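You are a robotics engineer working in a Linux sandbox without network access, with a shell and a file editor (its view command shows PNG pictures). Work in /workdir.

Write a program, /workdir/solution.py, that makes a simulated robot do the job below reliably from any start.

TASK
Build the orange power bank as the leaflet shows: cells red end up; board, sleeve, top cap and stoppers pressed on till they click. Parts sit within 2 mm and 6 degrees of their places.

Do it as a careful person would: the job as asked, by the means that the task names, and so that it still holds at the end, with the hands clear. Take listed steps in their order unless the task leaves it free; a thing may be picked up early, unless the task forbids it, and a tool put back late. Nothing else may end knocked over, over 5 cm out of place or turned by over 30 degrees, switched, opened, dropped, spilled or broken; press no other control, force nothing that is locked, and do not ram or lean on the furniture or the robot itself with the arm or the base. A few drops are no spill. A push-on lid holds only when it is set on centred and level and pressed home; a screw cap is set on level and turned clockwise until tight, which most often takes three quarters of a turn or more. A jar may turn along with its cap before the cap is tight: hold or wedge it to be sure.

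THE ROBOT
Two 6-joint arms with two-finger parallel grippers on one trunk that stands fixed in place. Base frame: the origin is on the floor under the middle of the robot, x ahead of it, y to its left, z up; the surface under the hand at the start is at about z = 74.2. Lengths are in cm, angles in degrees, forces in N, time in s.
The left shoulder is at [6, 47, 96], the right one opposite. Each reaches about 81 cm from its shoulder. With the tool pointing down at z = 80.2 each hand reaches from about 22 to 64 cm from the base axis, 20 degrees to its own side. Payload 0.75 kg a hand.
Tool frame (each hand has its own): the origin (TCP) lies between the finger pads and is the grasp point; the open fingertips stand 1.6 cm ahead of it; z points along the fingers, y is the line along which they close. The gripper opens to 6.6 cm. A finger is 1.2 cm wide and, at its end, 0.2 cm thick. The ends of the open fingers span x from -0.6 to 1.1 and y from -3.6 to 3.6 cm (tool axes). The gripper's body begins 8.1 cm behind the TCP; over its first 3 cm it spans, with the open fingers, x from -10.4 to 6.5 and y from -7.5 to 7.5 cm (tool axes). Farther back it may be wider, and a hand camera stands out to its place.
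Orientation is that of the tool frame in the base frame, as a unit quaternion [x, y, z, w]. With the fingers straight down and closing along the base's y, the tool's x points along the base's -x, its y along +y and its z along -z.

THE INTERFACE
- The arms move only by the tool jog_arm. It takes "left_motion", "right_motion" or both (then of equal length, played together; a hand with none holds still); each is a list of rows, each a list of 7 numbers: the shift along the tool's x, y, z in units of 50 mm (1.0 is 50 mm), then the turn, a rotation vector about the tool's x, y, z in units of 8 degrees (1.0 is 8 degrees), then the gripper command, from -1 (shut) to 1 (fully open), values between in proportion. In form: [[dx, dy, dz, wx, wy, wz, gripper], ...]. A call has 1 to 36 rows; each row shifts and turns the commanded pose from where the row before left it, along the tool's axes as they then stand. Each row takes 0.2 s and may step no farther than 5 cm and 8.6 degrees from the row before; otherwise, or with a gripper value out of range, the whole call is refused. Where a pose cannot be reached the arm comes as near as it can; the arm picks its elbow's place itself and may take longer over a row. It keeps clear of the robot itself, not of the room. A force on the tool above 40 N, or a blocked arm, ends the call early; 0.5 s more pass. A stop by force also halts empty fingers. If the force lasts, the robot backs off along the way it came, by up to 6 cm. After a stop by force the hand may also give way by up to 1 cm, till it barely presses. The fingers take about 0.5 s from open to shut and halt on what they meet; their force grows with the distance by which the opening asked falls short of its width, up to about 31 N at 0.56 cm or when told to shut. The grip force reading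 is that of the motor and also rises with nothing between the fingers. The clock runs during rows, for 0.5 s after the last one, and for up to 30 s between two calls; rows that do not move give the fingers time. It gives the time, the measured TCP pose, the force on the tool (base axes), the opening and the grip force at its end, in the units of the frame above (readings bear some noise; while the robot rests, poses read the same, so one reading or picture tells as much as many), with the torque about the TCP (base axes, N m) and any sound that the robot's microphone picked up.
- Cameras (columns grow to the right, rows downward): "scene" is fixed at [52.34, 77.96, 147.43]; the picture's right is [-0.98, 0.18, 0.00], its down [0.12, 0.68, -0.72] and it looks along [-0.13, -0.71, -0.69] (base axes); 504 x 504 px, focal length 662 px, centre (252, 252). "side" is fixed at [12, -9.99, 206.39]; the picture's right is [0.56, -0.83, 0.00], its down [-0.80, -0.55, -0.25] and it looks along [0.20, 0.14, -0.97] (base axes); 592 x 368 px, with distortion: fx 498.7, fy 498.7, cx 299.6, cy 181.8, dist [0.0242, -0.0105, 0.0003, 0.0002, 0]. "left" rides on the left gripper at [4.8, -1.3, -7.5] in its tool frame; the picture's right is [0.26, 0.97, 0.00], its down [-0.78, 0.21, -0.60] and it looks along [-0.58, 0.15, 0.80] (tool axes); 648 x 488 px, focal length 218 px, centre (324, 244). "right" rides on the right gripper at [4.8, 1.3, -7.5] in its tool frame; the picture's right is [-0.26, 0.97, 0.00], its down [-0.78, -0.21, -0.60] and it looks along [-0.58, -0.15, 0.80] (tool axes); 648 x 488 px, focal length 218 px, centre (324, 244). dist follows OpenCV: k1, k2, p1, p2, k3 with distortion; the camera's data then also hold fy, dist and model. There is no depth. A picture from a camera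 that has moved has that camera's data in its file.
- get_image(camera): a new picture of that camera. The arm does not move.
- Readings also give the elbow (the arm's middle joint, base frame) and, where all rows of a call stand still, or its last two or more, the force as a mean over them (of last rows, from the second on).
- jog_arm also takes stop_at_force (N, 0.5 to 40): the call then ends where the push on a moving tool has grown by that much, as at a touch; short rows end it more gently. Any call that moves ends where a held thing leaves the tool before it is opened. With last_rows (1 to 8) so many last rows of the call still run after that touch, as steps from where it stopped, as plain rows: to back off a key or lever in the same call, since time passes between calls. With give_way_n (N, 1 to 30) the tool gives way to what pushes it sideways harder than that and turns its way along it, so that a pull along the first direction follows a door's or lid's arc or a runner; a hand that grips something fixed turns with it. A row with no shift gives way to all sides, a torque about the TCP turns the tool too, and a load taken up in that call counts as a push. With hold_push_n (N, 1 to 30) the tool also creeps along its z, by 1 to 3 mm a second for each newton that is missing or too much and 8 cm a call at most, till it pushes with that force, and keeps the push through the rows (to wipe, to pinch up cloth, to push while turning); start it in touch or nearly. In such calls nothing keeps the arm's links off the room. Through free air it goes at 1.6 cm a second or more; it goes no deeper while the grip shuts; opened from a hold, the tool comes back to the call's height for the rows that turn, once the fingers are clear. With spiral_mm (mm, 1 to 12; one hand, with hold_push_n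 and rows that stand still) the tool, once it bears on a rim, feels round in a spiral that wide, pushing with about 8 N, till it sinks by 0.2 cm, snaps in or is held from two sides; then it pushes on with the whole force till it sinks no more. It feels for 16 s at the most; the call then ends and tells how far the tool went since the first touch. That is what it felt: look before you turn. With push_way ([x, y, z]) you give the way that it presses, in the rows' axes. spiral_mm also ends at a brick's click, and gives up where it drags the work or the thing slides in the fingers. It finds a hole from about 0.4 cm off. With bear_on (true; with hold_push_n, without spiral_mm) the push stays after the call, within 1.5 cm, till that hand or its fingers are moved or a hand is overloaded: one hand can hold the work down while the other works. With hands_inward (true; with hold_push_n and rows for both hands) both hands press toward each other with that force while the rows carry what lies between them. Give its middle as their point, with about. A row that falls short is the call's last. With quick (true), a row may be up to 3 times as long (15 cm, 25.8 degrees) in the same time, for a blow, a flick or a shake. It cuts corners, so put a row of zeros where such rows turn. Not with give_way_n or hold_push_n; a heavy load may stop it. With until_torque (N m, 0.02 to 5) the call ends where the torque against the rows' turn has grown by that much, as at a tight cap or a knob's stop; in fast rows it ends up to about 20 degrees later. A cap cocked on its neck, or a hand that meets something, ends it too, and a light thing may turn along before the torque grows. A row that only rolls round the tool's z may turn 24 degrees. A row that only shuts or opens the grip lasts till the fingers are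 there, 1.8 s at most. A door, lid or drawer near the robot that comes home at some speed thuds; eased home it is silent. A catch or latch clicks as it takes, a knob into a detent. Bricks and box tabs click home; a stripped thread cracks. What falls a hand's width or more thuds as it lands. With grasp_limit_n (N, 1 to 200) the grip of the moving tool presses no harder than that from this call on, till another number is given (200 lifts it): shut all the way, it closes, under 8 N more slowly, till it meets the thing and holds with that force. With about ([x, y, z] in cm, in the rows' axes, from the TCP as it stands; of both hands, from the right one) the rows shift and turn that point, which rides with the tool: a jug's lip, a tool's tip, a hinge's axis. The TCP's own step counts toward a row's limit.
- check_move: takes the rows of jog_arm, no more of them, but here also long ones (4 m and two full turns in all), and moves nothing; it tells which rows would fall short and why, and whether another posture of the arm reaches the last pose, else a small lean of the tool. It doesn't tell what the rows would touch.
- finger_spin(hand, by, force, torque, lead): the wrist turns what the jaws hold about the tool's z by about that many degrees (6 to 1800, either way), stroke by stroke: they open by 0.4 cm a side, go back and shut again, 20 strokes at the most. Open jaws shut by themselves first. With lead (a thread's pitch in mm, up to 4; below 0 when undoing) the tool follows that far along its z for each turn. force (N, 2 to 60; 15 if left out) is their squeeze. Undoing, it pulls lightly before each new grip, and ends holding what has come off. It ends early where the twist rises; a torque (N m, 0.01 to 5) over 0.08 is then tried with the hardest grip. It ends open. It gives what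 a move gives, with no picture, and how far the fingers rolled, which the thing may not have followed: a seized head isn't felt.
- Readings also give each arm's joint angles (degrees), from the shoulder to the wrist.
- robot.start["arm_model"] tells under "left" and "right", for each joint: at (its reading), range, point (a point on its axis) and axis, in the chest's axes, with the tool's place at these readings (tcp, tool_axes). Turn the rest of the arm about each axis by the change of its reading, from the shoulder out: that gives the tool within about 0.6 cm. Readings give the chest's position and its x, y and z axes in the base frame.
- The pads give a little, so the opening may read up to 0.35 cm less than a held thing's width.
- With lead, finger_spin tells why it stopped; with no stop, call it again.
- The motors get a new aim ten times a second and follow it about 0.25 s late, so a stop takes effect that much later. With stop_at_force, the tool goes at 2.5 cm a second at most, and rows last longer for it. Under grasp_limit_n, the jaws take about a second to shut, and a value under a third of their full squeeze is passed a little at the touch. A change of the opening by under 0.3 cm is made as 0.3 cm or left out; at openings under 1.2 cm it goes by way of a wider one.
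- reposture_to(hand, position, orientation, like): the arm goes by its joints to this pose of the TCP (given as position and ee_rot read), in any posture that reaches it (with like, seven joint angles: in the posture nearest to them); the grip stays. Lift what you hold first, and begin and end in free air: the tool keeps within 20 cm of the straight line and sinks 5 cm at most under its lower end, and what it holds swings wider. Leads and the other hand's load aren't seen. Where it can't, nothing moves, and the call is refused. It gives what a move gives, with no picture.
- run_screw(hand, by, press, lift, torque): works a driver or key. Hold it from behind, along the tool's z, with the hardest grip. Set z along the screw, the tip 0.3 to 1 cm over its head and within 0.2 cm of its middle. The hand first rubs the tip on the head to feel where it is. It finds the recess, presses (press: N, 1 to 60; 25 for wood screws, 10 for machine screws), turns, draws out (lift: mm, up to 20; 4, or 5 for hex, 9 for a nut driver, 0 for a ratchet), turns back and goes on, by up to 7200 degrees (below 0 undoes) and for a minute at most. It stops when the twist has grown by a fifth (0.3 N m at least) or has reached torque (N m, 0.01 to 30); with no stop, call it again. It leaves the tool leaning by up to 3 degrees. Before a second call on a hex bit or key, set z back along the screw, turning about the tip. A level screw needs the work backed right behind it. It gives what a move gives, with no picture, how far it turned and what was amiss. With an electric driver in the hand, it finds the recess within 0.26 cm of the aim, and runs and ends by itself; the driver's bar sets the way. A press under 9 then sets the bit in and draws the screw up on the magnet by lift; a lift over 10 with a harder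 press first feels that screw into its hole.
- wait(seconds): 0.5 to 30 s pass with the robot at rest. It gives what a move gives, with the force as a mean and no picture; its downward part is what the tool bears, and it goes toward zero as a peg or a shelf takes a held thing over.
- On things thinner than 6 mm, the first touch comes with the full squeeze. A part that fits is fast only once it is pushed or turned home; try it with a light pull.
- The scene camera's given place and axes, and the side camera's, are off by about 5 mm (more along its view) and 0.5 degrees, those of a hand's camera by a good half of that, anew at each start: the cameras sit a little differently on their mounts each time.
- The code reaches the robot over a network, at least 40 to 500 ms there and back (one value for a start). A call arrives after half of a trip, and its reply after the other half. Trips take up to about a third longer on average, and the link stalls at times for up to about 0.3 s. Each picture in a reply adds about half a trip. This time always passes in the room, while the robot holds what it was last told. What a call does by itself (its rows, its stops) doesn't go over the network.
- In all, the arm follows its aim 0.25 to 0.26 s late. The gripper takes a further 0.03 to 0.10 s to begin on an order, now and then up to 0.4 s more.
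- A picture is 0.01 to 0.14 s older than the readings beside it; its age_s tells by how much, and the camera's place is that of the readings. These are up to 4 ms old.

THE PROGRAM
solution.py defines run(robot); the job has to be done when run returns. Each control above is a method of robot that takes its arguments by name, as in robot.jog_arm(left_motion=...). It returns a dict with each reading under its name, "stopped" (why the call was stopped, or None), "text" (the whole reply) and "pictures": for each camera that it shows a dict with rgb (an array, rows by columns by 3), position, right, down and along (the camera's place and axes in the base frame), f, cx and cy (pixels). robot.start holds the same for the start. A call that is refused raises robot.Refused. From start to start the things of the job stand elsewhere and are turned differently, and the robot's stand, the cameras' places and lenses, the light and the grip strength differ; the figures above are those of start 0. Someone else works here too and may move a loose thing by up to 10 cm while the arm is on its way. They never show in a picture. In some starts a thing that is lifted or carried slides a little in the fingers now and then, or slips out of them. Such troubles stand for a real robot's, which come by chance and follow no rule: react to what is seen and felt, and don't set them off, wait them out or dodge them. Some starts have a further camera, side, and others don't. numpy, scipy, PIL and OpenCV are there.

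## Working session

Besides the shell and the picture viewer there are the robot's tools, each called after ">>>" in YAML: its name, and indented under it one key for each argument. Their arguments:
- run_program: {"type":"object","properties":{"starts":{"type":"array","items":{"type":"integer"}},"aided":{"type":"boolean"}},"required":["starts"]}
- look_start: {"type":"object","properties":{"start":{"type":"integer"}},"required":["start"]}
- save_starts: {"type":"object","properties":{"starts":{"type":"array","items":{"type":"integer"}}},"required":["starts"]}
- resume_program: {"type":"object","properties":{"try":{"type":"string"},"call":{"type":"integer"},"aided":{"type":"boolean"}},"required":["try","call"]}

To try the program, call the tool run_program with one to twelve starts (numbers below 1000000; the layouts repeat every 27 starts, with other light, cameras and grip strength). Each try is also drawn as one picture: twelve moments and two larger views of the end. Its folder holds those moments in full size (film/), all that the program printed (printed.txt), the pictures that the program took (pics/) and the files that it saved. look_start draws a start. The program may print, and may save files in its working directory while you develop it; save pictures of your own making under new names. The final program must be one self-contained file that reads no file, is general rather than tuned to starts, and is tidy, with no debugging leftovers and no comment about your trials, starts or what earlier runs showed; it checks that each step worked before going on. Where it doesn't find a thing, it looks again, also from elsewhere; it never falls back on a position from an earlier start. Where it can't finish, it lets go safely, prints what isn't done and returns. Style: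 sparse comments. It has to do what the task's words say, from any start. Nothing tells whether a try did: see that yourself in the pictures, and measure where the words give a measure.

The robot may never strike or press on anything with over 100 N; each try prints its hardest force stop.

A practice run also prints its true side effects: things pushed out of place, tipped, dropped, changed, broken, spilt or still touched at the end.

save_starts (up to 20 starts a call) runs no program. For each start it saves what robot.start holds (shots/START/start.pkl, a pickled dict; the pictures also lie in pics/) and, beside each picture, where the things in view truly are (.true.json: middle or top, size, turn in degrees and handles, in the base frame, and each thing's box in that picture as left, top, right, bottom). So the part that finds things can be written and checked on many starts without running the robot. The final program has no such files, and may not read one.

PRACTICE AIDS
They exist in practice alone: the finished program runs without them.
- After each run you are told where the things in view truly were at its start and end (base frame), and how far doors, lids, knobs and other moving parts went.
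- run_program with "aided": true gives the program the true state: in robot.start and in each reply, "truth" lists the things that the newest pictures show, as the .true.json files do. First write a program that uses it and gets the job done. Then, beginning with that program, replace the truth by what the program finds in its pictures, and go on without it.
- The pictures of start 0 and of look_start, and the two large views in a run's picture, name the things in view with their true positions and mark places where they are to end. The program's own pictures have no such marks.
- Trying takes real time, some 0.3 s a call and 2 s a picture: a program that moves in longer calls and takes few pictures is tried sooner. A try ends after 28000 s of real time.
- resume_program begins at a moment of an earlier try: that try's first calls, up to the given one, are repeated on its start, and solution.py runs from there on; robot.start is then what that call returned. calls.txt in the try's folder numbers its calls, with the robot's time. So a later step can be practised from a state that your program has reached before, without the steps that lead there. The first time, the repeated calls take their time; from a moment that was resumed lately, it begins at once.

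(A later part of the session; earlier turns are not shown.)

```bash
cd /workdir; cat src/j_task.py
```

```text
from i_table import *  #DEV


# ---------------------------------------------------------------- the job

# What each part is lined up with.
GUIDES = {CELL: (CARRIER, CELL), FRAME: (CARRIER, CELL), BOARD: (FRAME,), SLEEVE: (FRAME, BOARD),
          CAP: (SLEEVE,), STOPPER: (CAP, SLEEVE)}
# How the fingertips push on each part: their opening, the height of the face, and their yaws.
PUSHES = {CELL: (0, 6.5, range(0, 360, 45)), FRAME: (2.2, 0.8, (0, 180)), BOARD: (2.2, 0.16, (0, 180)),
          SLEEVE: (5.9, 8.7, (35, 145, 215, 325)), CAP: (3.0, 1.0, (0, 180)), STOPPER: (0, 1.2, (90, 270))}
ELBOW_ROOM = 8.5
# How far beside its seat a part is tried: along the pads, and across them.
ASIDES = np.array([(0, 0), (0, 0), (0.15, 0), (-0.15, 0), (0, 0.13), (0, -0.13), (0.27, 0), (-0.27, 0)])
# Turns about x and y, in degrees, from which a part that lies the wrong way may be let fall the last bit.
TIPS = {CELL: [(0, 180), (0, 120), (0, 140)], STOPPER: [(0, 9), (0, 70), (0, 110), (20, 0)],
        **dict.fromkeys((FRAME, BOARD, CAP), [(0, 180), (0, 25), (0, 50), (0, 62), (0, 72), (25, 0), (50, 0)])}


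def releases(part):
    """The attitudes in which a part may be put down."""
    rolls = np.arange(0, 360, 45 if part.shape is CELL else 180) * DEG
    tips = [turn(0, x * DEG) @ turn(1, y * DEG) for x, y in TIPS.get(part.shape, [])]
    if part.shape is STOPPER:
        tips.append(shift(*-pos(part.pose)) @ part.pose)
    elif part.pose[2, 2] > 0.7:
        tips = []
    return [lie @ turn(2, roll) for lie in KIT[part.shape].lies + tips
            for roll in (rolls if abs(lie[2, 2]) < 0.99 else [0])]


def seats_of(step):
    """The seat, turned in all the ways in which the part looks the same."""
    return step.seat @ turn(2, np.arange(0, 360, 15 if step.shape is CELL else 180) * DEG)


class Builder:
    def __init__(self, robot):
        self.table = Table()
        self.left, self.right = (Hand(robot, side, self.table) for side in ("left", "right"))
        self.hand = self.right
        self.first_views = []
        self.right_ready = self.sunk = False

    def use(self, hand):
        if hand is not self.hand:
            self.hand.park()
            self.hand = hand
        return hand

    def prepare(self):
        """Calibrates the left arm and finds the parts."""
        table, hand = self.table, self.use(self.left)
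        for lift in (0, 4, 8):
            views = hand.survey(lift * DEG)
            self.first_views += views
            try:
                calibrate(hand, self.first_views)
            except Failed:
                continue
            table.parts = []
            table.find_room(views)
            post = table.mat + SHELF_POST - hand.shoulder[:2]
            hand.limits[0, 0] = np.arcsin(ELBOW_ROOM / norm(post)) - np.arctan2(post[1], post[0])
            for shape in (SLEEVE, CELL, CARRIER, CAP):
                table.find(shape, views)
            if len(table.parts) >= 5:
                recalibrate(hand, self.first_views, table.parts)
                table.levelled = True
                table.update(views)
                return self.check_stoppers()
        raise Failed("the parts were not found")

    def check_stoppers(self):
        """Has a close look at each stopper that is in doubt, and seeks another where one proves false."""
        for _ in range(6):
            for part in [part for part in self.table.loose(STOPPER) if not part.checked][:1]:
                self.table.inspect(part, self.use(self.left).look_round(pos(part.middle), 4.0, 4))
                self.table.find(STOPPER, self.table.views)

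    def search(self, shape, lift):
        """Looks over the whole table again, and then closely at the likeliest places."""
        table, hand = self.table, self.use(self.left)
        table.ruled_out = []
        table.update(hand.survey(lift))
        for poses in table.hints(shape, table.views, 2, KIT[shape].lies):
            if not table.loose(shape):
                table.find(shape, hand.look_round(apply(poses[0], shape.middle)[0], 9, 4))

    def fetch(self, shape):
        """The loose parts of this shape. Where there are none, it looks for them again."""
        for lift in (6, 10, None):
            if shape is STOPPER:
                self.check_stoppers()
            if self.table.loose(shape):
                return self.table.loose(shape)
            if lift:
                self.search(shape, lift * DEG)
        raise Failed(f"no {shape.name} is to be found")

    def plan_install(self, step, part, pose):
        return plan_move(self.left, Part(part.shape, pose), self.table.stack @ seats_of(step), self.table.solids(part),
                         True, {CELL: (0, 0.6, 1.25), STOPPER: (0, 0.15)}.get(step.shape, (0,)))

    def spots_for(self, hand, part):
        """Poses in which the hand may let the part go for the left one, their costs, and which leave it upright."""
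        places, costs = self.table.free_spots(part, [self.left.shoulder] + [hand.shoulder] * (hand is self.right))
        if not len(places):
            raise Failed("there is no room on the mat")
        index, yaw = grid(range(len(places)), range(0, 360, 15)).T
        shape, solids, found = part.shape, self.table.solids(part), []
        for lie in releases(part):
            goals = lying(shape, lie, places[index].T, yaw * DEG)
            fall = inv(goals[0]) @ resting(shape, goals[0])
            cost = costs[index] + prospects(self.left, shape, goals @ fall, solids) + 8 * norm(untwist(fall)[3:])
            cost += crowding(clearance(goals @ fall, [(shape.surface, 0.6)], solids))
            for pose in part.dead_ends:
                cost[norm(gap(pose, goals @ fall) / np.repeat([6, 25 * DEG], 3)) < 1] = np.inf
            found.append((goals, cost, (goals @ fall)[:, 2, 2] > 0.7))
        return [np.concatenate(column) for column in zip(*found)]

    def best_move(self, part):
        """The best way to bring a part into easy reach, or to stand it up: the hand, and its plan."""
        best = self.left, Plan(np.inf, None, None)
        for hand, extra in ((self.left, 0), (self.right, 4)):
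            if best[1].cost > extra + 4:
                goals, costs, _ = self.spots_for(hand, part)
                plan = plan_move(hand, part, goals, self.table.solids(part), False, goal_costs=costs + extra)
                if plan.cost < best[1].cost:
                    best = hand, plan._replace(goal=resting(part.shape, goals[plan.goal]))
        return best

    def plan_restage(self, step, part):
        """The best move after which the part stands, or lies so that it can be stood up or built in."""
        for _ in range(8):
            hand, plan = self.best_move(part)
            if plan.grasp is None or plan.goal[2, 2] > 0.7 or hand is self.right:
                break
            goals, costs, upright = self.spots_for(hand, part)
            useful = upright | (plan.goal[2, 2] < -0.7) & (goals[:, 2, 2] > -0.5)
            onward = plan_move(hand, Part(part.shape, plan.goal), goals[useful], self.table.solids(part), False,
                               goal_costs=costs[useful])
            if min(onward.cost, self.plan_install(step, part, plan.goal).cost) < np.inf:
                break
            part.dead_ends.append(plan.goal)
        return hand, plan

    def make_ready(self, hand):
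        """Turns to a hand. The right one is calibrated at its first use, and plans for it must then be made anew."""
        self.use(hand)
        if hand is self.left or self.right_ready:
            return True
        calibrate(hand, hand.survey(6 * DEG), self.first_views)
        note("   right", hand.cal_info[:2], hand.errors / ERROR_SPREAD)  #DBG
        self.right_ready = True
        return False

    def restage(self, part, hand, plan):
        note("== restage", part.shape.name, hand.side, "%.1f" % plan.cost, pos(part.pose), "->", pos(plan.goal), plan.goal[2, :3], "lean %.0f skew %.0f" % (np.arccos(-(part.pose @ plan.grasp.pose)[2, 2]) / DEG, plan.grasp.skew / DEG))  #DBG
        if self.make_ready(hand):
            part.dead_ends.append(part.pose)
            hand.pick(part, plan.grasp)
            self.put_away(hand)

    def best_shove(self, part):
        """The best way to slide a part into reach, or away from what hems it in."""
        table, solids, hands = self.table, self.table.solids(part), (self.left, self.right)
        grasps = grasps_from_above(part, False)[::3]

        def drawback(pose):
            place = apply(pose, part.shape.middle)[0, :2]
            effort = min(np.min(strain(hand, pose @ grasps.pose) + 2 * grasps.cost, initial=35) for hand in hands)
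            far = min(norm(place - self.left.shoulder[:2]), norm(place - self.right.shoulder[:2]) + 3)
            room = clearance(pose[None], [(part.shape.surface, 0)], solids, enough=3.0)[0]
            off_mat = np.maximum(np.abs(place - table.mat) + 1 - MAT_SIZE / 2, 0).sum()
            return effort + max(far - 55, 0) + 3 * (3 - room) + 3 * off_mat

        return plan_shove(hands, part, solids, drawback)

    def shove(self, part):
        """Tells whether there was a way to do so."""
        plan = self.best_shove(part)
        if plan.arm: note("== shove", part.shape.name, plan.arm.side, "%.1f" % plan.cost, pos(part.middle), pos(plan.end) - pos(plan.start), "lean %.0f" % (np.arccos(-plan.start[2, 2]) / DEG))  #DBG
        if plan.arm and self.make_ready(plan.arm):
            plan.arm.shove(part, plan)
            self.recover()
        return plan.arm is not None

    def guides(self, step):
        return [part for part in self.table.built() if part.shape in GUIDES[step.shape]]

    def see_stack(self, parts, view):
        """Follows the stack where it has slid to, by some of its parts. Tells whether it was seen."""
        shape, pose, others = merged(parts), self.table.stack, self.table.solids(*parts)
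        spread = [0.5, 0.5, 0.015, 0.001, 0.001, 0.1]
        result = fit(shape, pose, [view], spread, others, 0.45)
        if result.support < 0.55:
            shifts = grid(span(0.9, 0.1), span(0.9, 0.1), [0])
            result = max(result, locate(shape, variants(shape, pose, span(9, 3)), shifts, 0.1, [view], spread, others),
                         key=merit)
        show(view, shape, result, others, "stack", pose)  #DBG
        if result.support < 0.42 or result.count < 25:
            return False
        self.table.move_stack(result.pose)
        return True

    def lookout(self, step, over):
        """A pose near the one over the seat from which the stack is seen past the held part."""
        hand, shape = self.left, merged(self.guides(step))
        offsets = grid((0, -2, -4, -6), span(8, 4), (0, 2.0, 5.0)) @ turn(2, yaw_of(over))[:3, :3].T
        poses = shift(*offsets.T) @ over
        room = clearance(poses, hand.clouds(), self.table.solids(hand.held), MAT_Z)
        costs = strain(hand, poses) / 20 + norm(offsets) / 14 + np.interp(room, [0.2, 1.0], [20, 0])
        others = self.table.solids(hand.held, *self.guides(step))
        for k in np.flatnonzero(costs < costs.min() + 2):
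            held = [solid.moved(poses[k] @ hand.hold) for solid in hand.held.shape.solids]
            view = hand.view.moved_to(poses[k])
            points, along = edges_in_sight(shape, self.table.stack, view, others + held)[:2]
            ends = view.project(apply(self.table.stack, np.array([points, points + along])))
            costs[k] -= np.log(np.minimum(norm(ends[1] - ends[0]) / 5, 1).sum() + 10)
        return poses[costs.argmin()]

    def enter(self, step, seat, aside):
        """Lines the held part up over its seat, or that far aside, and starts it in. Tells how far short it stopped."""
        hand = self.left
        hand.travel(self.lookout(step, raised(self.table.stack @ seat, step.above + 1.3) @ inv(hand.hold)))
        seen = hand.see_held()
        found = self.see_stack(self.guides(step), hand.view)
        if not seen and hand.pinching():  # It may just not stand out against the stack.
            hand.travel(raised(hand.pose, 6))
            seen = hand.see_held()
        if not seen:
            raise Failed(f"the {step.shape.name} is not seen in the fingers")
        if not found:
            raise Failed("the stack is not where it was")
        across = unit(hand.pose[:3, 1] * [1, 1, 0])
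        goal, point = shift(*aside @ np.array([np.cross(across, UP), across])) @ self.table.stack @ seat, pos(hand.hold)
        offsets = grid(span(0.5, 0.5), span(0.5, 0.5), [step.above + 1.5])
        poses = shift(*offsets.T) @ goal @ inv(hand.hold)
        room = clearance(poses, hand.clouds(), self.table.solids(hand.held), enough=0.85)
        hand.travel(poses[(room - norm(offsets[:, :2]) / 10).argmax()], margin=0.6)
        for _ in range(3):
            miss = hand.close_in(raised(goal, step.entry + 0.2) @ inv(hand.hold), point, -UP, 0.09)
            if norm(miss[:2]) < 0.12:
                break
        note("  above", miss)  #DBG
        depth = min(step.entry + 0.1, 0.5)
        miss = hand.nudge(point, pos(raised(goal, step.entry - depth)), learn=0)
        note("  enter", miss, hand.force)  #DBG
        return miss[2]

    def lower(self, step, seat):
        """Takes the part down to its seat, or as far as the fingers have room."""
        hand = self.left
        depths = np.arange(0.15, pos(hand.pose @ hand.hold)[2] - pos(self.table.stack @ seat)[2] + 0.15, 0.15)
        if step.shape is CELL and len(depths):
            room = clearance(raised(hand.pose, -depths), hand_clouds(hand.opening + 0.5), self.table.solids(hand.held))
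            depths = depths[np.minimum.accumulate(room) > 0.08]
        if len(depths):
            hand.sink(depths[-1])
        note("  lower", pos(inv(self.table.stack @ seat) @ hand.pose @ hand.hold), hand.force)  #DBG

    def offset(self, step, part):
        """The seat that is turned most like the part, and the part's shift and turn from it."""
        seats = seats_of(step)
        gaps = gap(self.table.stack @ seats, part.pose)
        k = norm(gaps[:, 3:]).argmin()
        return seats[k], gaps[k]

    def is_home(self, step):
        return self.left.snapped if step.clicks else self.sunk

    def is_started(self, step, part, rise=0.0):
        """Whether the part is in its seat, if not yet home."""
        off = self.offset(step, part)[1] - rise * np.eye(6)[2]
        if self.is_home(step):
            return norm(off[:3]) < 1.2
        return (norm(off[:2]) < 0.6 and -0.5 < off[2] < max(step.entry - 0.25, 0.38)
                and norm(off[3:5]) < 10 * DEG and abs(off[5]) < 10 * DEG)

    def start_in(self, step, seat):
        """Tries the held part on its seat and beside it till it goes in. Tells how much too high the arm reads."""
        hand, rise = self.left, 0.0

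        def draw_out():
            hand.line(raised(hand.pose, MAT_Z + seat[2, 3] + step.entry + 1 - pos(hand.pose @ hand.hold)[2]))

        for tries, aside in enumerate(ASIDES):
            if tries == 1 and step.shape in (CAP, STOPPER):  # They sink in so little that the rim has to be felt.
                rise = np.clip(self.enter(step, seat, np.array([0.5, 0.5])) - 0.52, -0.05, 0.25)
                note("  rise %.2f" % rise)  #DBG
                draw_out()
            if self.enter(step, raised(seat, rise), aside) < 0.39:
                self.lower(step, raised(seat, rise))
                hand.see_held()
                note("  seen", self.offset(step, hand.held)[1] / np.r_[1, 1, 1, DEG, DEG, DEG])  #DBG
                if self.is_started(step, hand.held, rise):
                    return rise
            draw_out()
        raise Failed(f"the {step.shape.name} does not go in")

    def install(self, step, part, plan):
        hand, seat = self.use(self.left), seats_of(step)[plan.goal]
        note("==", step.name, "%.1f" % plan.cost, pos(part.pose), "lean %.0f" % (np.arccos(-plan.grasp.pose[2, 2]) / DEG), plan.grasp.width, plan.grasp.cost)  #DBG
        self.sunk, level = False, MAT_Z + seat[2, 3]
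        hand.pick(part, plan.grasp)
        level += self.start_in(step, seat)
        if step.clicks:
            hand.press(pos(hand.hold), level - 0.3, 28)
        self.sunk = pos(part.pose)[2] < level + 0.2
        hand.release(0.6 if step.shape is CELL else 1.2)
        self.see_placed(step, part)

    def see_placed(self, step, part):
        """Checks that the part is in its seat, once the fingers are off it."""
        views, others, home = [self.left.look()], self.table.solids(part), self.is_home(step)
        socketed = step.shape in (CELL, STOPPER)
        if socketed:
            self.see_stack(self.guides(step), views[0])
        seat, off = self.offset(step, part)
        pose = self.table.stack @ seat
        heights = [0] if home else np.arange(0, max(off[2], 0) + 0.1, 0.1)
        if step.shape is STOPPER and not home:  # One picture cannot tell whether it stands on the cap.
            views, heights = views + self.left.look_round(pos(pose), 5.0, 2), np.arange(0, 0.65, 0.1)
        tilt = 0.002 if home and step.shape is not CELL else 0.04
        result = locate(step.shape, [pose], grid(span(0.6, 0.1), span(0.6, 0.1), heights), 0.1, views,
                        [0.3, 0.3, 0.02, tilt, tilt, 0.1], others)
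        show(views[0], part.shape, result, others, "placed", pose)  #DBG
        seen = result.support > 0.45
        part.pose = result.pose if seen else pose
        if socketed and norm(gap(pose, part.pose)[:2]) < 0.45:
            part.pose = raised(pose, max(pos(part.pose)[2] - pos(pose)[2], 0))
        if not seen and not (home and step.clicks):
            self.sunk = False
            raise Failed(f"the {step.shape.name} is not seen in its seat")

    def push(self, step, part, force, slack):
        """Pushes the part home with the fingertips, and feels whether it stands within the slack of its height."""
        hand, (opening, face, yaws) = self.use(self.left), PUSHES[step.shape]
        poses = placed(*apply(part.pose, face * UP)[0], yaw_of(part.pose) + np.array(yaws) * DEG) @ DOWN @ shift(*-TIP)
        goal = poses[(strain(hand, poses) + norm(gap(hand.pose, poses)[:, 3:]) / 5).argmin()]
        level, hand.target = MAT_Z + step.seat[2, 3] + face, part
        hand.anchor()
        hand.set_grip(opening)
        hand.travel(raised(goal, 2.2), margin=0.5)
        hand.close_in(raised(goal, 0.6), TIP, -UP)
        hand.sink(hand.place_of(TIP)[2] - level + 0.1)
        hand.press(TIP, level - 0.3, force)
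        note("  pushed %.2f" % (hand.place_of(TIP)[2] - level), hand.force, hand.snapped)  #DBG
        self.sunk = abs(hand.place_of(TIP)[2] - level) < slack
        hand.line(raised(hand.pose, 2))
        hand.grip = WIDE
        hand.line(raised(hand.pose, 1.5))
        self.see_placed(step, part)

    def finish(self, step, part):
        """Gets a part that is in its seat home."""
        for force, slack in zip((28, 35) if step.clicks else (16, 28), (0.3, 0.55)):
            if not self.is_home(step):
                self.push(step, part, force, slack)
        if not self.is_home(step):
            if step.shape is SLEEVE and self.sunk:  # It slides on either way up, but clicks only the right way.
                part.pose = part.pose @ END_FOR_END
            return False
        part.seat = self.offset(step, part)[0]
        self.table.move_stack(self.table.stack if step.shape in (CELL, STOPPER) else part.pose @ inv(part.seat))
        self.left.snapped = self.sunk = False
        return True

    def lane(self, part):
        """How much it matters that the hand has room to take a part up, and the low points that it will pass."""
        for give in (0.0, 0.5):
            self.table.give = give
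            grasp = self.best_move(part)[1].grasp
            if grasp is not None:
                cloud = np.vstack([cloud for cloud, _ in hand_clouds(grasp.opening)])
                points = apply(part.pose @ grasp.pose @ shift(z=[0, -BACK_OFF]), cloud).reshape(-1, 3)
                return 1.5 if part.pose[2, 2] > 0.7 and not give else 11, points[points[:, 2] < MAT_Z + 10.5]
        raise Failed(f"the {part.shape.name} cannot be reached")

    def mark_lanes(self):
        """Notes the room that is needed for the parts that follow the cells."""
        table, everything = self.table, self.table.parts
        table.parts = [part for part in everything if part.shape not in (CARRIER, CELL)]
        for part in table.parts:
            with contextlib.suppress(Failed):
                table.lanes.append(self.lane(part))
        table.parts, table.give = everything, 0.0

    def set_carrier(self):
        """The carrier stays where it is unless there is a much better place to build."""
        carrier = self.fetch(CARRIER)[0]
        if not self.table.lanes:
            self.mark_lanes()

        def drawback(pose):
            against_foam = clearance(pose[None], [(SLEEVE.surface, 0)], self.table.foams)[0] < 0.08
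            return self.table.site_costs(pos(pose)[None, :2], self.left.shoulder)[0] + 6 * against_foam

        note("  site", drawback(carrier.pose))  #DBG
        if drawback(carrier.pose) > 4 and carrier.moves < 4:
            hand, plan = self.plan_restage(STEPS[0], carrier)
            if plan.grasp is not None and drawback(plan.goal) < drawback(carrier.pose) - 3:
                self.restage(carrier, hand, plan)
                return False
        carrier.seat = np.eye(4)
        self.table.move_stack(carrier.pose)
        return True

    def advance(self, step):
        """Takes the step one move further. Tells whether it is done."""
        if step.shape is CARRIER:
            return self.set_carrier()
        parts = self.fetch(step.shape)
        started = [part for part in parts if self.is_started(step, part)][:1]
        if started and self.finish(step, *started):
            return True
        plans = [(self.plan_install(step, part, part.pose), part) for part in started or parts]
        for direct, part in sorted(plans, key=lambda entry: entry[0].cost):
            if direct.cost > 8:
                hand, plan = self.plan_restage(step, part)
                if plan.grasp is not None and (direct.grasp is None or
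                                               plan.cost + self.plan_install(step, part, plan.goal).cost < direct.cost):
                    if abs(plan.grasp.skew) < 25 * DEG or part.moves > 3 or not self.shove(part):
                        self.restage(part, hand, plan)
                    return False
            if direct.grasp is not None:
                self.install(step, part, direct)
                return False
        if not started and any(part.moves < 8 and self.shove(part) for part in parts):
            return False
        self.table.give = min(self.table.give + 0.25, 0.5)
        raise Failed(f"the {step.shape.name} cannot be reached")

    def recover(self):
        """Looks at what has become of the part in hand, and puts it down if it is still held."""
        hand, table = self.hand, self.table
        if hand.held and not hand.see_held() and not hand.pinching():
            hand.held.pose, hand.held = resting(hand.held.shape, hand.held.pose), None
        doubted = hand.target if hand.target in table.parts and hand.target.seat is None and not hand.held else None
        place = pos(doubted.middle) if doubted else hand.place_of(TIP)
        with contextlib.suppress(Failed):
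            hand.line(raised(hand.pose, 2.5))
        if not hand.held:
            hand.set_grip(WIDE)
        views = hand.look_round(np.r_[place[:2], MAT_Z + 1], 13, 4)
        if doubted and not hand.snapped:
            table.forget(doubted)
        table.update(views, hand.held)
        if hand.held:
            self.put_away(hand)

    def put_away(self, hand):
        """Puts the held part down where it can best be taken up again, given how it sits in the fingers."""
        part = hand.held
        for drop in (0, 0, 0.4, 0.4, 1.0):
            goals, costs, _ = self.spots_for(hand, part)
            if hand.grasp.skew:
                costs[norm(goals[:, 2, :3] - part.pose[2, :3]) > 0.5] = np.inf
            goals = raised(goals, drop)
            k = best_goal(hand, goals @ inv(hand.hold), hand.opening, costs, self.table.solids(part), tries=500)[1]
            note("  put", k is not None and (pos(goals[k]), goals[k][2, :3]))  #DBG
            if k is not None and hand.put_down(goals[k]):
                return
        raise Failed(f"the {part.shape.name} cannot be put down")

    def do(self, step):
        trouble, self.table.give = None, 0.0
        for _ in range(16):
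            try:
                if trouble:
                    self.recover()
                trouble = None
                if self.advance(step):
                    return
            except Failed as failure:
                trouble = failure
                note("!! ", step.name, failure); failing(self)  #DBG
        raise Failed(trouble or f"the {step.shape.name} did not go home")

    def clear_away(self):
        for action in ([self.put_away] if self.hand.held else []) + [Hand.park]:
            try:
                action(self.hand)
            except Failed as failure:
                print(f"While clearing the hand: {failure}.")


def run(robot):
    builder, done = Builder(robot), 0
    try:
        builder.prepare()
        checkpoint(builder, 0)  #DBG
        for step in STEPS:
            builder.do(step)
            done += 1
            checkpoint(builder, done)  #DBG
        print("The power bank is built.")
    except (Failed, robot.Refused) as failure:
        print(f"Stopped: {failure}. Not done: {', '.join(step.name for step in STEPS[done:])}.")
    builder.clear_away()
def checkpoint(builder, done): pass  #DBG
def failing(builder): pass  #DBG
```

```bash
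cd /workdir; cat src/h_hand.py src/c_arm.py
```

```text
from g_plan import *  #DEV


# ---------------------------------------------------------------- handling

# Postures that show the whole mat, and that bend every joint enough to calibrate the arm.
SURVEY = np.array([
    [25, 14, 107, 18, 73, 4], [26, -2, 135, 32, 57, -7], [-4, -1, 133, 24, 48, -42], [37, 33, 78, -21, 84, -62],
    [34, 22, 100, -28, 77, -86], [27, 21, 102, -33, 47, -143], [53, 38, 68, -25, 64, -99], [49, 55, 40, -32, 85, -53],
    [56, 48, 53, 19, 89, 16], [45, 52, 46, 25, 76, 91], [43, 38, 69, -1, 41, 133], [47, 31, 82, 19, 45, 118],
    [27, 14, 112, 29, 41, 75], [3, 2, 119, 9, 38, 134]]) * DEG


class Hand(Arm):
    """An arm that looks, and that keeps itself and what it holds clear of the things on the table."""

    def __init__(self, robot, side, table):
        super().__init__(robot, side)
        self.table = table
        self.target = self.held = self.hold = self.grasp = self.view = None

    def look(self):
        reply = self.robot.get_image(camera=self.side)
        self.listen(reply)
        self.view = View(self, reply["pictures"][self.side])
        if self.held:
            self.held.pose = self.pose @ self.hold
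        log_view(self, self.view)  #DBG
        return self.view

    def clouds(self):
        clouds = hand_clouds(max(self.grip, self.opening))
        if self.held:
            clouds.append((apply(self.hold, self.held.shape.surface), 0.0))
        return clouds

    def travel(self, goal, margin=1.2):
        """Goes to a pose; on long ways with more room, and with an empty hand above the cells' height."""
        ways = [(MAT_Z, margin), (MAT_Z + 11, 0.1)]
        if norm(gap(self.pose, goal)[:2]) > 7:
            ways.insert(0, (MAT_Z, 1.9) if self.held else (MAT_Z + 6.5, 1.2))
        for floor, room in ways:
            path = route(self, goal, self.clouds(), self.table.solids(self.held), floor, 2.2 if self.held else 4, room)
            if path is not None:
                if fumble(self, path): raise Failed("fumbled")  #DBG
                if self.follow(path, rest=1):
                    return
                break
        if not self.held or self.pinching():
            self.mishaps.append(goal)
        raise NoWay("there is no clear way") if path is None else Failed("the arm was stopped on its way")

    def park(self):
        self.travel(shift(22, 35 * np.sign(self.shoulder[1]), 110) @ DOWN)

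    def survey(self, lift):
        """Pictures of the whole table, with the shoulder lifted by that angle."""
        postures = SURVEY - lift * np.eye(6)[1]
        self.grip = WIDE
        self.anchor()
        self.travel(self.true_pose(postures[0]))
        views = [self.look()]
        for q in postures[1:]:
            if not self.follow(self.sweep(self.q, q, 4), rest=1):
                raise Failed("the arm was stopped on its way")
            views.append(self.look())
        return views

    def look_round(self, place, distance, count):
        views = []
        for pose in viewpoints(self, place, distance, count, self.clouds(), self.table.solids(self.held)):
            with contextlib.suppress(NoWay):
                self.travel(pose)
            views.append(self.look())
            if self.held:
                self.view.free = self.view.without(self.held.solids)
        return views or [self.look()]

    def close_in(self, goal, point, way, tolerance=0.1):
        """Covers the last centimetre to a pose along a way, correcting as it goes."""
        place, bias = apply(goal, point)[0], self.bias
        if not self.line(self.poised(goal, point, -way)):
            raise Failed("the hand met something")
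        self.nudge(point, place - 0.5 * way)
        for tries in range(5):
            miss = self.nudge(point, place)
            if norm(miss) < tolerance * (1 if tries < 2 else 2):
                break
        if miss @ way < -0.3:
            self.bias = bias
        return miss

    def sink(self, depth):
        """Goes straight down, that far or till it is held up."""
        goal = raised(self.pose, -depth)
        for _ in range(3):
            before = pos(self.pose)[2]
            if self.line(goal, 0.45, learn=0, stop_at_force=14) or before - pos(self.pose)[2] < 0.3:
                break
            if pos(self.pose)[2] < pos(goal)[2] + 0.3 or self.held and not self.pinching():
                break

    def see(self, part):
        """Corrects a loose part's pose by a close picture."""
        view, others = self.look(), self.table.solids(part)
        upright_cell = part.shape is CELL and part.pose[2, 2] > 0.7
        spread = [0.6, 0.6, 0.04, 0.01, 0.01, 0.01 if upright_cell else 0.2]
        result = max((fit(part.shape, part.pose, [view], spread, others, slack) for slack in (0.15, 0.5)), key=merit)
        if result.support < 0.62:
            guesses = variants(part.shape, part.pose, [0] if upright_cell else span(20, 5))
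            shifts = grid(span(1.4, 0.1), span(1.4, 0.1), [0])
            result = max(result, locate(part.shape, guesses, shifts, 0.1, [view], spread, others), key=merit)
        show(view, part.shape, result, others, "see", part.pose)  #DBG
        if result.support < 0.45 or result.count < 20:
            raise Failed(f"the {part.shape.name} is not where it was")
        part.pose = result.pose

    def pinching(self):
        """Whether the fingers stand as far apart as the grasp is wide."""
        return self.opening > 0.05 and -0.45 < self.opening - self.grasp.width < 0.25 + 4 * abs(self.grasp.skew)

    def see_held(self):
        """Finds how the part sits in the fingers. Tells whether it was seen there."""
        view, part = self.look(), self.held
        if not self.pinching():
            return False
        # It can slide up or down between the pads, and swing about the line on which they close.
        others, across = self.table.solids(part), view.tool[:3, 1]
        ahead = unit(np.cross(across, UP))
        pivot = make_pose(apply(view.tool, TIP - 0.5 * UP)[0], np.c_[ahead, across, np.cross(ahead, across)])
        spread = [0.07, 0.05, 0.15, 0.02, 0.1, 0.02]
        result = fit(part.shape, part.pose, [view], spread, others, 0.15, pivot)
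        if result.support < 0.68:
            swung = pivot @ turn(1, span(36, 4) * DEG) @ inv(pivot) @ part.pose
            searches = (([part.pose], span(1.2, 0.1), span(1.2, 0.1)), (swung, span(0.4, 0.1), span(0.8, 0.1) - 0.4))
            slipped = [locate(part.shape, guesses, grid(along, span(0.1, 0.1), up) @ pivot[:3, :3].T, 0.1, [view],
                              spread, others, pivot) for guesses, along, up in searches]

            def credit(found):
                slide = untwist(inv(pivot) @ found.pose @ inv(part.pose) @ pivot)
                return (found.support - 0.5) * min(found.count, 40) - 2.5 * norm(slide[:3]) - 8 * norm(slide[3:])

            def is_likely(found):
                """It has to lie between the pads; a slide along the line of sight is too easily made up."""
                moved = Part(part.shape, found.pose)
                way, sight = unit(np.array([pos(moved.middle), pos(view.pose)]) - pos(part.middle))
                pads = apply(view.tool, grid((0.1, 0.5, 0.9), [0], (1.35, 0.6, -0.2)))
                return (found.support > 0.55 and moved.hull.distance(pads).min() < 0
                        and (result.support < 0.45 or abs(way @ sight) < 0.94))

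            result = max([result, *filter(is_likely, slipped)], key=credit)
        show(view, part.shape, result, others, "held", part.pose)  #DBG
        if result.support < 0.45:
            return False
        part.pose, self.hold = result.pose, inv(view.tool) @ result.pose
        return True

    def pick(self, part, grasp):
        self.target, self.grip, self.snapped = part, grasp.opening, False
        self.anchor()
        for _ in range(2):
            before = part.pose
            self.travel(part.pose @ grasp.pose @ shift(z=-BACK_OFF))
            self.see(part)
            if norm(gap(before @ grasp.pose, part.pose @ grasp.pose)[:3]) < 0.5:
                break
        goal = part.pose @ grasp.pose
        miss = self.close_in(goal, TIP, goal[:3, 2])
        seen, self.grasp = untwist(inv(self.pose) @ goal), grasp
        if norm(miss) < 0.45:
            self.set_grip(0)
        note("  grip", miss, seen[3:] / DEG, self.opening, self.grip_force, "bias", self.bias / DEG)  #DBG
        if not self.pinching():
            self.mishaps.append(goal)
            self.set_grip(grasp.opening)
            self.line(self.pose @ shift(z=-BACK_OFF))
            raise Failed(f"the fingers missed the {part.shape.name}")
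        # The fingers centre the part and, unless it sticks askew, turn it square.
        if self.opening < grasp.width + 0.02:
            grasp.pose, grasp.skew = grasp.square, 0
        self.held, self.hold = part, twist(seen * [1, 0, 1, 0, 1, 0]) @ inv(grasp.pose)
        check = self.pinching if grasp.skew or part.shape is STOPPER else self.see_held
        if not self.line(raised(self.pose, 2.5)) or not check():
            raise Failed(f"the {part.shape.name} did not come up with the hand")

    def shove(self, part, plan):
        """Slides a part along the mat with the shut fingers."""
        self.target, self.grip, self.snapped, before = part, 0, False, pos(part.middle)
        self.anchor()
        self.travel(plan.start @ shift(z=-BACK_OFF))
        self.see(part)
        correction = shift(*(pos(part.middle) - before) * [1, 1, 0])
        start, end, part.pose = correction @ np.array([plan.start, plan.end, plan.goal])
        part.moves += 1
        self.close_in(start, TIP, start[:3, 2], 0.15)
        if self.line(end, 0.7):
            self.nudge(TIP, apply(end, TIP)[0], learn=0)
        note("  shoved", gap(end, self.pose)[:3], self.force, pos(part.middle), yaw_of(part.pose) / DEG)  #DBG
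        self.line(shift(*0.7 * unit(pos(start) - pos(end))) @ self.pose @ shift(z=-BACK_OFF))

    def release(self, gape):
        """Opens the fingers a little and backs away."""
        part, self.held = self.held, None
        part.pose = self.pose @ self.hold
        self.set_grip(max(self.opening, self.grasp.width) + gape)
        self.line(self.pose @ shift(z=-2.0))
        self.grip = WIDE if self.grasp.width > 0.5 else self.grip
        self.line(self.pose @ shift(z=1.5 - BACK_OFF))

    def put_down(self, goal):
        """Sets the held part down, unless it has slid in the fingers on the way. Tells whether it did."""
        part, hold = self.held, self.hold
        self.travel(raised(goal, 2.0) @ inv(hold))
        if not self.grasp.skew:
            self.see_held()
        if norm(untwist(self.hold @ inv(hold))[3:]) > 8 * DEG:
            return False
        point = pos(self.hold @ shift(*part.shape.middle))
        self.close_in(raised(goal, 0.25) @ inv(self.hold), point, -UP, 0.25)
        self.nudge(point, self.place_of(point) - (pos(self.pose @ self.hold)[2] - pos(goal)[2] + 0.1) * UP, learn=0)
        self.release(1.8)
        part.pose, part.moves, part.checked = resting(part.shape, part.pose), part.moves + 1, False
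        self.see(part)
        return True
def fumble(hand, path): return False  #DBG
from b_kin import *  #DEV


# ---------------------------------------------------------------- one arm and its gripper

ROW_UNITS = np.array([5, 5, 5, 8 * DEG, 8 * DEG, 8 * DEG])
WIDE = 6.6
FRICTION_BAND = np.array([0.14, 0.20, 0.42, 0.12, 0.20, 0.12]) * DEG
STIFFNESS = np.array([280, 280, 230, 110, 110, 60])  # N m per radian


class Arm(Kinematics):
    """Moves one hand to true poses, making up for the friction in its joints."""

    def __init__(self, robot, side):
        super().__init__(robot.start, side)
        self.robot, self.side = robot, side
        self.grip = WIDE
        self.snapped, self.mishaps = False, []
        self.note(robot.start)
        self.way, self.bias = np.eye(6)[1], np.zeros((2, 6))
        self.aim = self.pose

    def anchor(self):
        """Orders the arm to stay where it is. Rows only change the order, which a stop leaves unknown."""
        order = self.q + self.lag(self.q, self.way)
        self.aim = self.fk(order)
        try:
            self.note(self.robot.reposture_to(
                hand=self.side, position=pos(self.aim).tolist(), like=np.insert(order / DEG, 2, 0).tolist(),
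                orientation=Rotation.from_matrix(self.aim[:3, :3]).as_quat().tolist()))
        except self.robot.Refused:
            note("   TEXT anchor refused")  #DBG
            self.aim = self.fk(self.q)

    def note(self, reply):
        side = self.side
        q = np.array(reply[side + "_joint angles"])[JOINTS] * DEG
        read = make_pose(reply[side + "_position"], Rotation.from_quat(reply[side + "_ee_rot"]).as_matrix())
        trust = 1 / np.array([0.02] * 3 + [0.05 * DEG] * 3 + [0.035 * DEG] * 6)
        A = np.vstack([self.jacobian(q), np.eye(6)]) * trust[:, None]
        self.q = q + np.linalg.lstsq(A, np.r_[gap(self.fk(q), read), np.zeros(6)] * trust, rcond=None)[0]
        self.opening = reply[side + "_opening"]
        self.force = np.array(reply[side + "_force"])
        self.listen(reply)
        trace(self, reply)  #DBG

    def listen(self, reply):
        """Notes a part's clicking home, and its coming off again."""
        for line in reply["text"].splitlines():
            for sound in re.findall(r"\b(snap|click|pop)", line) if line.startswith("heard") else []:
                self.snapped = sound != "pop"

    @property
    def pose(self):
        return self.true_pose(self.q)

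    def lag(self, q, way):
        """How far the order has to lead each joint when it moves that way."""
        lag = FRICTION_BAND * way + self.bias[1] * (1 + way) / 2 + self.bias[0] * (1 - way) / 2
        lag[1] += ((way[1] - 1) * abs(self.gravity(q)[1]) * 0.09 - 0.5) * DEG
        return lag

    def send(self, orders, rest=0, **options):
        """Plays joint orders as rows. Tells whether all of them ran."""
        if not np.isfinite(orders).all():
            raise Failed("the way is out of reach")
        rows = []
        for goal in self.fk(orders):
            size = np.abs(gap(self.aim, goal))
            count = int(max(norm(size[:3]) / 4.8, norm(size[3:]) / (8.4 * DEG))) + 1
            for T in blend(self.aim, goal, np.arange(1, count + 1) / count):
                rows.append(np.round(untwist(inv(self.aim) @ T) / ROW_UNITS, 3))
                self.aim = self.aim @ twist(rows[-1] * ROW_UNITS)
        rows = [[*map(float, row), 2 * self.grip / WIDE - 1] for row in rows + [np.zeros(6)] * rest]
        for first in range(0, len(rows), 36):
            reply = self.robot.jog_arm(**{self.side + "_motion": rows[first:first + 36]}, **options)
            self.note(reply)
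            if reply["stopped"] or "out of reach" in reply["text"]:
                self.way = np.zeros(6)
                self.anchor()
                return False
        return True

    def follow(self, path, learn=0.3, **options):
        """Leads the joints along a path of readings; those that are to stay keep their orders."""
        if not np.isfinite(path).all():
            raise Failed("the way is out of reach")
        moving = np.abs(np.array(path) - self.q).max(0) > 0.02 * DEG
        orders, kept, last = [], self.ik(self.aim), self.q
        for q in path:
            self.way = np.clip(self.way + moving * (q - last) / (0.03 * DEG), -1, 1)
            orders.append(np.where(moving, q + self.lag(q, self.way), kept))
            last = q
        if not self.send(np.array(orders), **options):
            return False
        miss = learn * moving * np.clip(last - self.q, -0.4 * DEG, 0.4 * DEG) * [1, 1, 1, 0.5, 0.5, 0.5]
        self.bias = np.clip(self.bias + miss * np.where([self.way < 0, self.way > 0], 1, 0.3), -2.5 * DEG, 2.5 * DEG)
        return True

    def straight(self, A, B, step):
        """Readings along the straight way from one pose to another, with a gentle start."""
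        d = gap(A, B)
        count = int(max(norm(d[:3]) / step, norm(d[3:]) / (step * 3 * DEG))) + 1
        t = np.arange(1, count + 1) / count
        return self.readings_for(blend(A, B, np.r_[min(0.2 / count, 0.05), t] if count > 1 else t))

    def sweep(self, start, end, step):
        """Readings from one posture to another, with a gentle start and end."""
        poses = self.fk(np.linspace(start, end, 9))
        d = gap(poses[:-1], poses[1:])
        count = int(max(norm(d[:, :3]).sum() / step, norm(d[:, 3:]).sum() / (7 * DEG))) + 1
        t = np.cumsum(np.r_[0.4, np.ones(count), 0.4])
        return start + np.outer(t / t[-1], end - start)

    def line(self, goal, step=1.0, **options):
        return self.follow(self.straight(self.pose, goal, step), rest=1, **options)

    def place_of(self, point):
        return apply(self.pose, point)[0]

    def levered(self, q, point, place):
        """Readings that bring a point of the tool to a place with the wrist left as it is."""
        q = q.copy()
        for _ in range(2):
            T, J = self.true_pose(q), self.jacobian(q)
            here = apply(T, point)[0]
            q[:3] += np.linalg.solve(J[:3, :3] + np.cross(J[3:, :3].T, here - pos(T)).T, place - here)
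        return q

    def nudge(self, point, place, learn=0.5):
        """A small step by the big joints alone, as the wrist's joints stick and jump."""
        q = self.levered(self.q, point, place)
        if abs(q[0] - self.q[0]) < 0.06 * DEG:
            q[0] = self.q[0]
        if not self.follow([q], learn, rest=1):
            raise Failed("the hand met something")
        return self.place_of(point) - place

    def poised(self, goal, point, offset):
        """The pose from which a nudge, against the offset, leads to the goal."""
        return self.true_pose(self.levered(self.readings_for(goal), point, apply(goal, point)[0] + offset))

    def press(self, point, floor, most):
        """Pushes straight down at a point of the tool, harder step by step, till it clicks or is at the floor."""
        order, idle = self.ik(self.aim), self.force[2]
        J, start, push = self.jacobian(self.q), self.place_of(point), 0.0
        lever = J[2] + np.cross(J[3:].T, start - pos(self.pose))[:, 2]
        while not self.snapped and self.force[2] - min(idle, 0) < most - 1.5 and push < 2 * most:
            moved = self.place_of(point) - start
            if norm(moved[:2]) > 0.5 or start[2] + moved[2] < floor:
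                break
            push += np.clip(most - self.force[2], 2, 6)
            if not self.send(np.array([order - push * lever / 100 / STIFFNESS]), rest=1):
                return
            note("   push %.0f" % push, self.force, self.place_of(point) - start, "%.2f" % (self.place_of(point)[2] - floor), self.snapped)  #DBG
        self.way *= 0
        self.send(np.array([self.q + self.lag(self.q, self.way)]))

        self.grip = float(np.clip(opening, 0, WIDE))
        self.send(np.zeros((0, 6)), rest=2)
```

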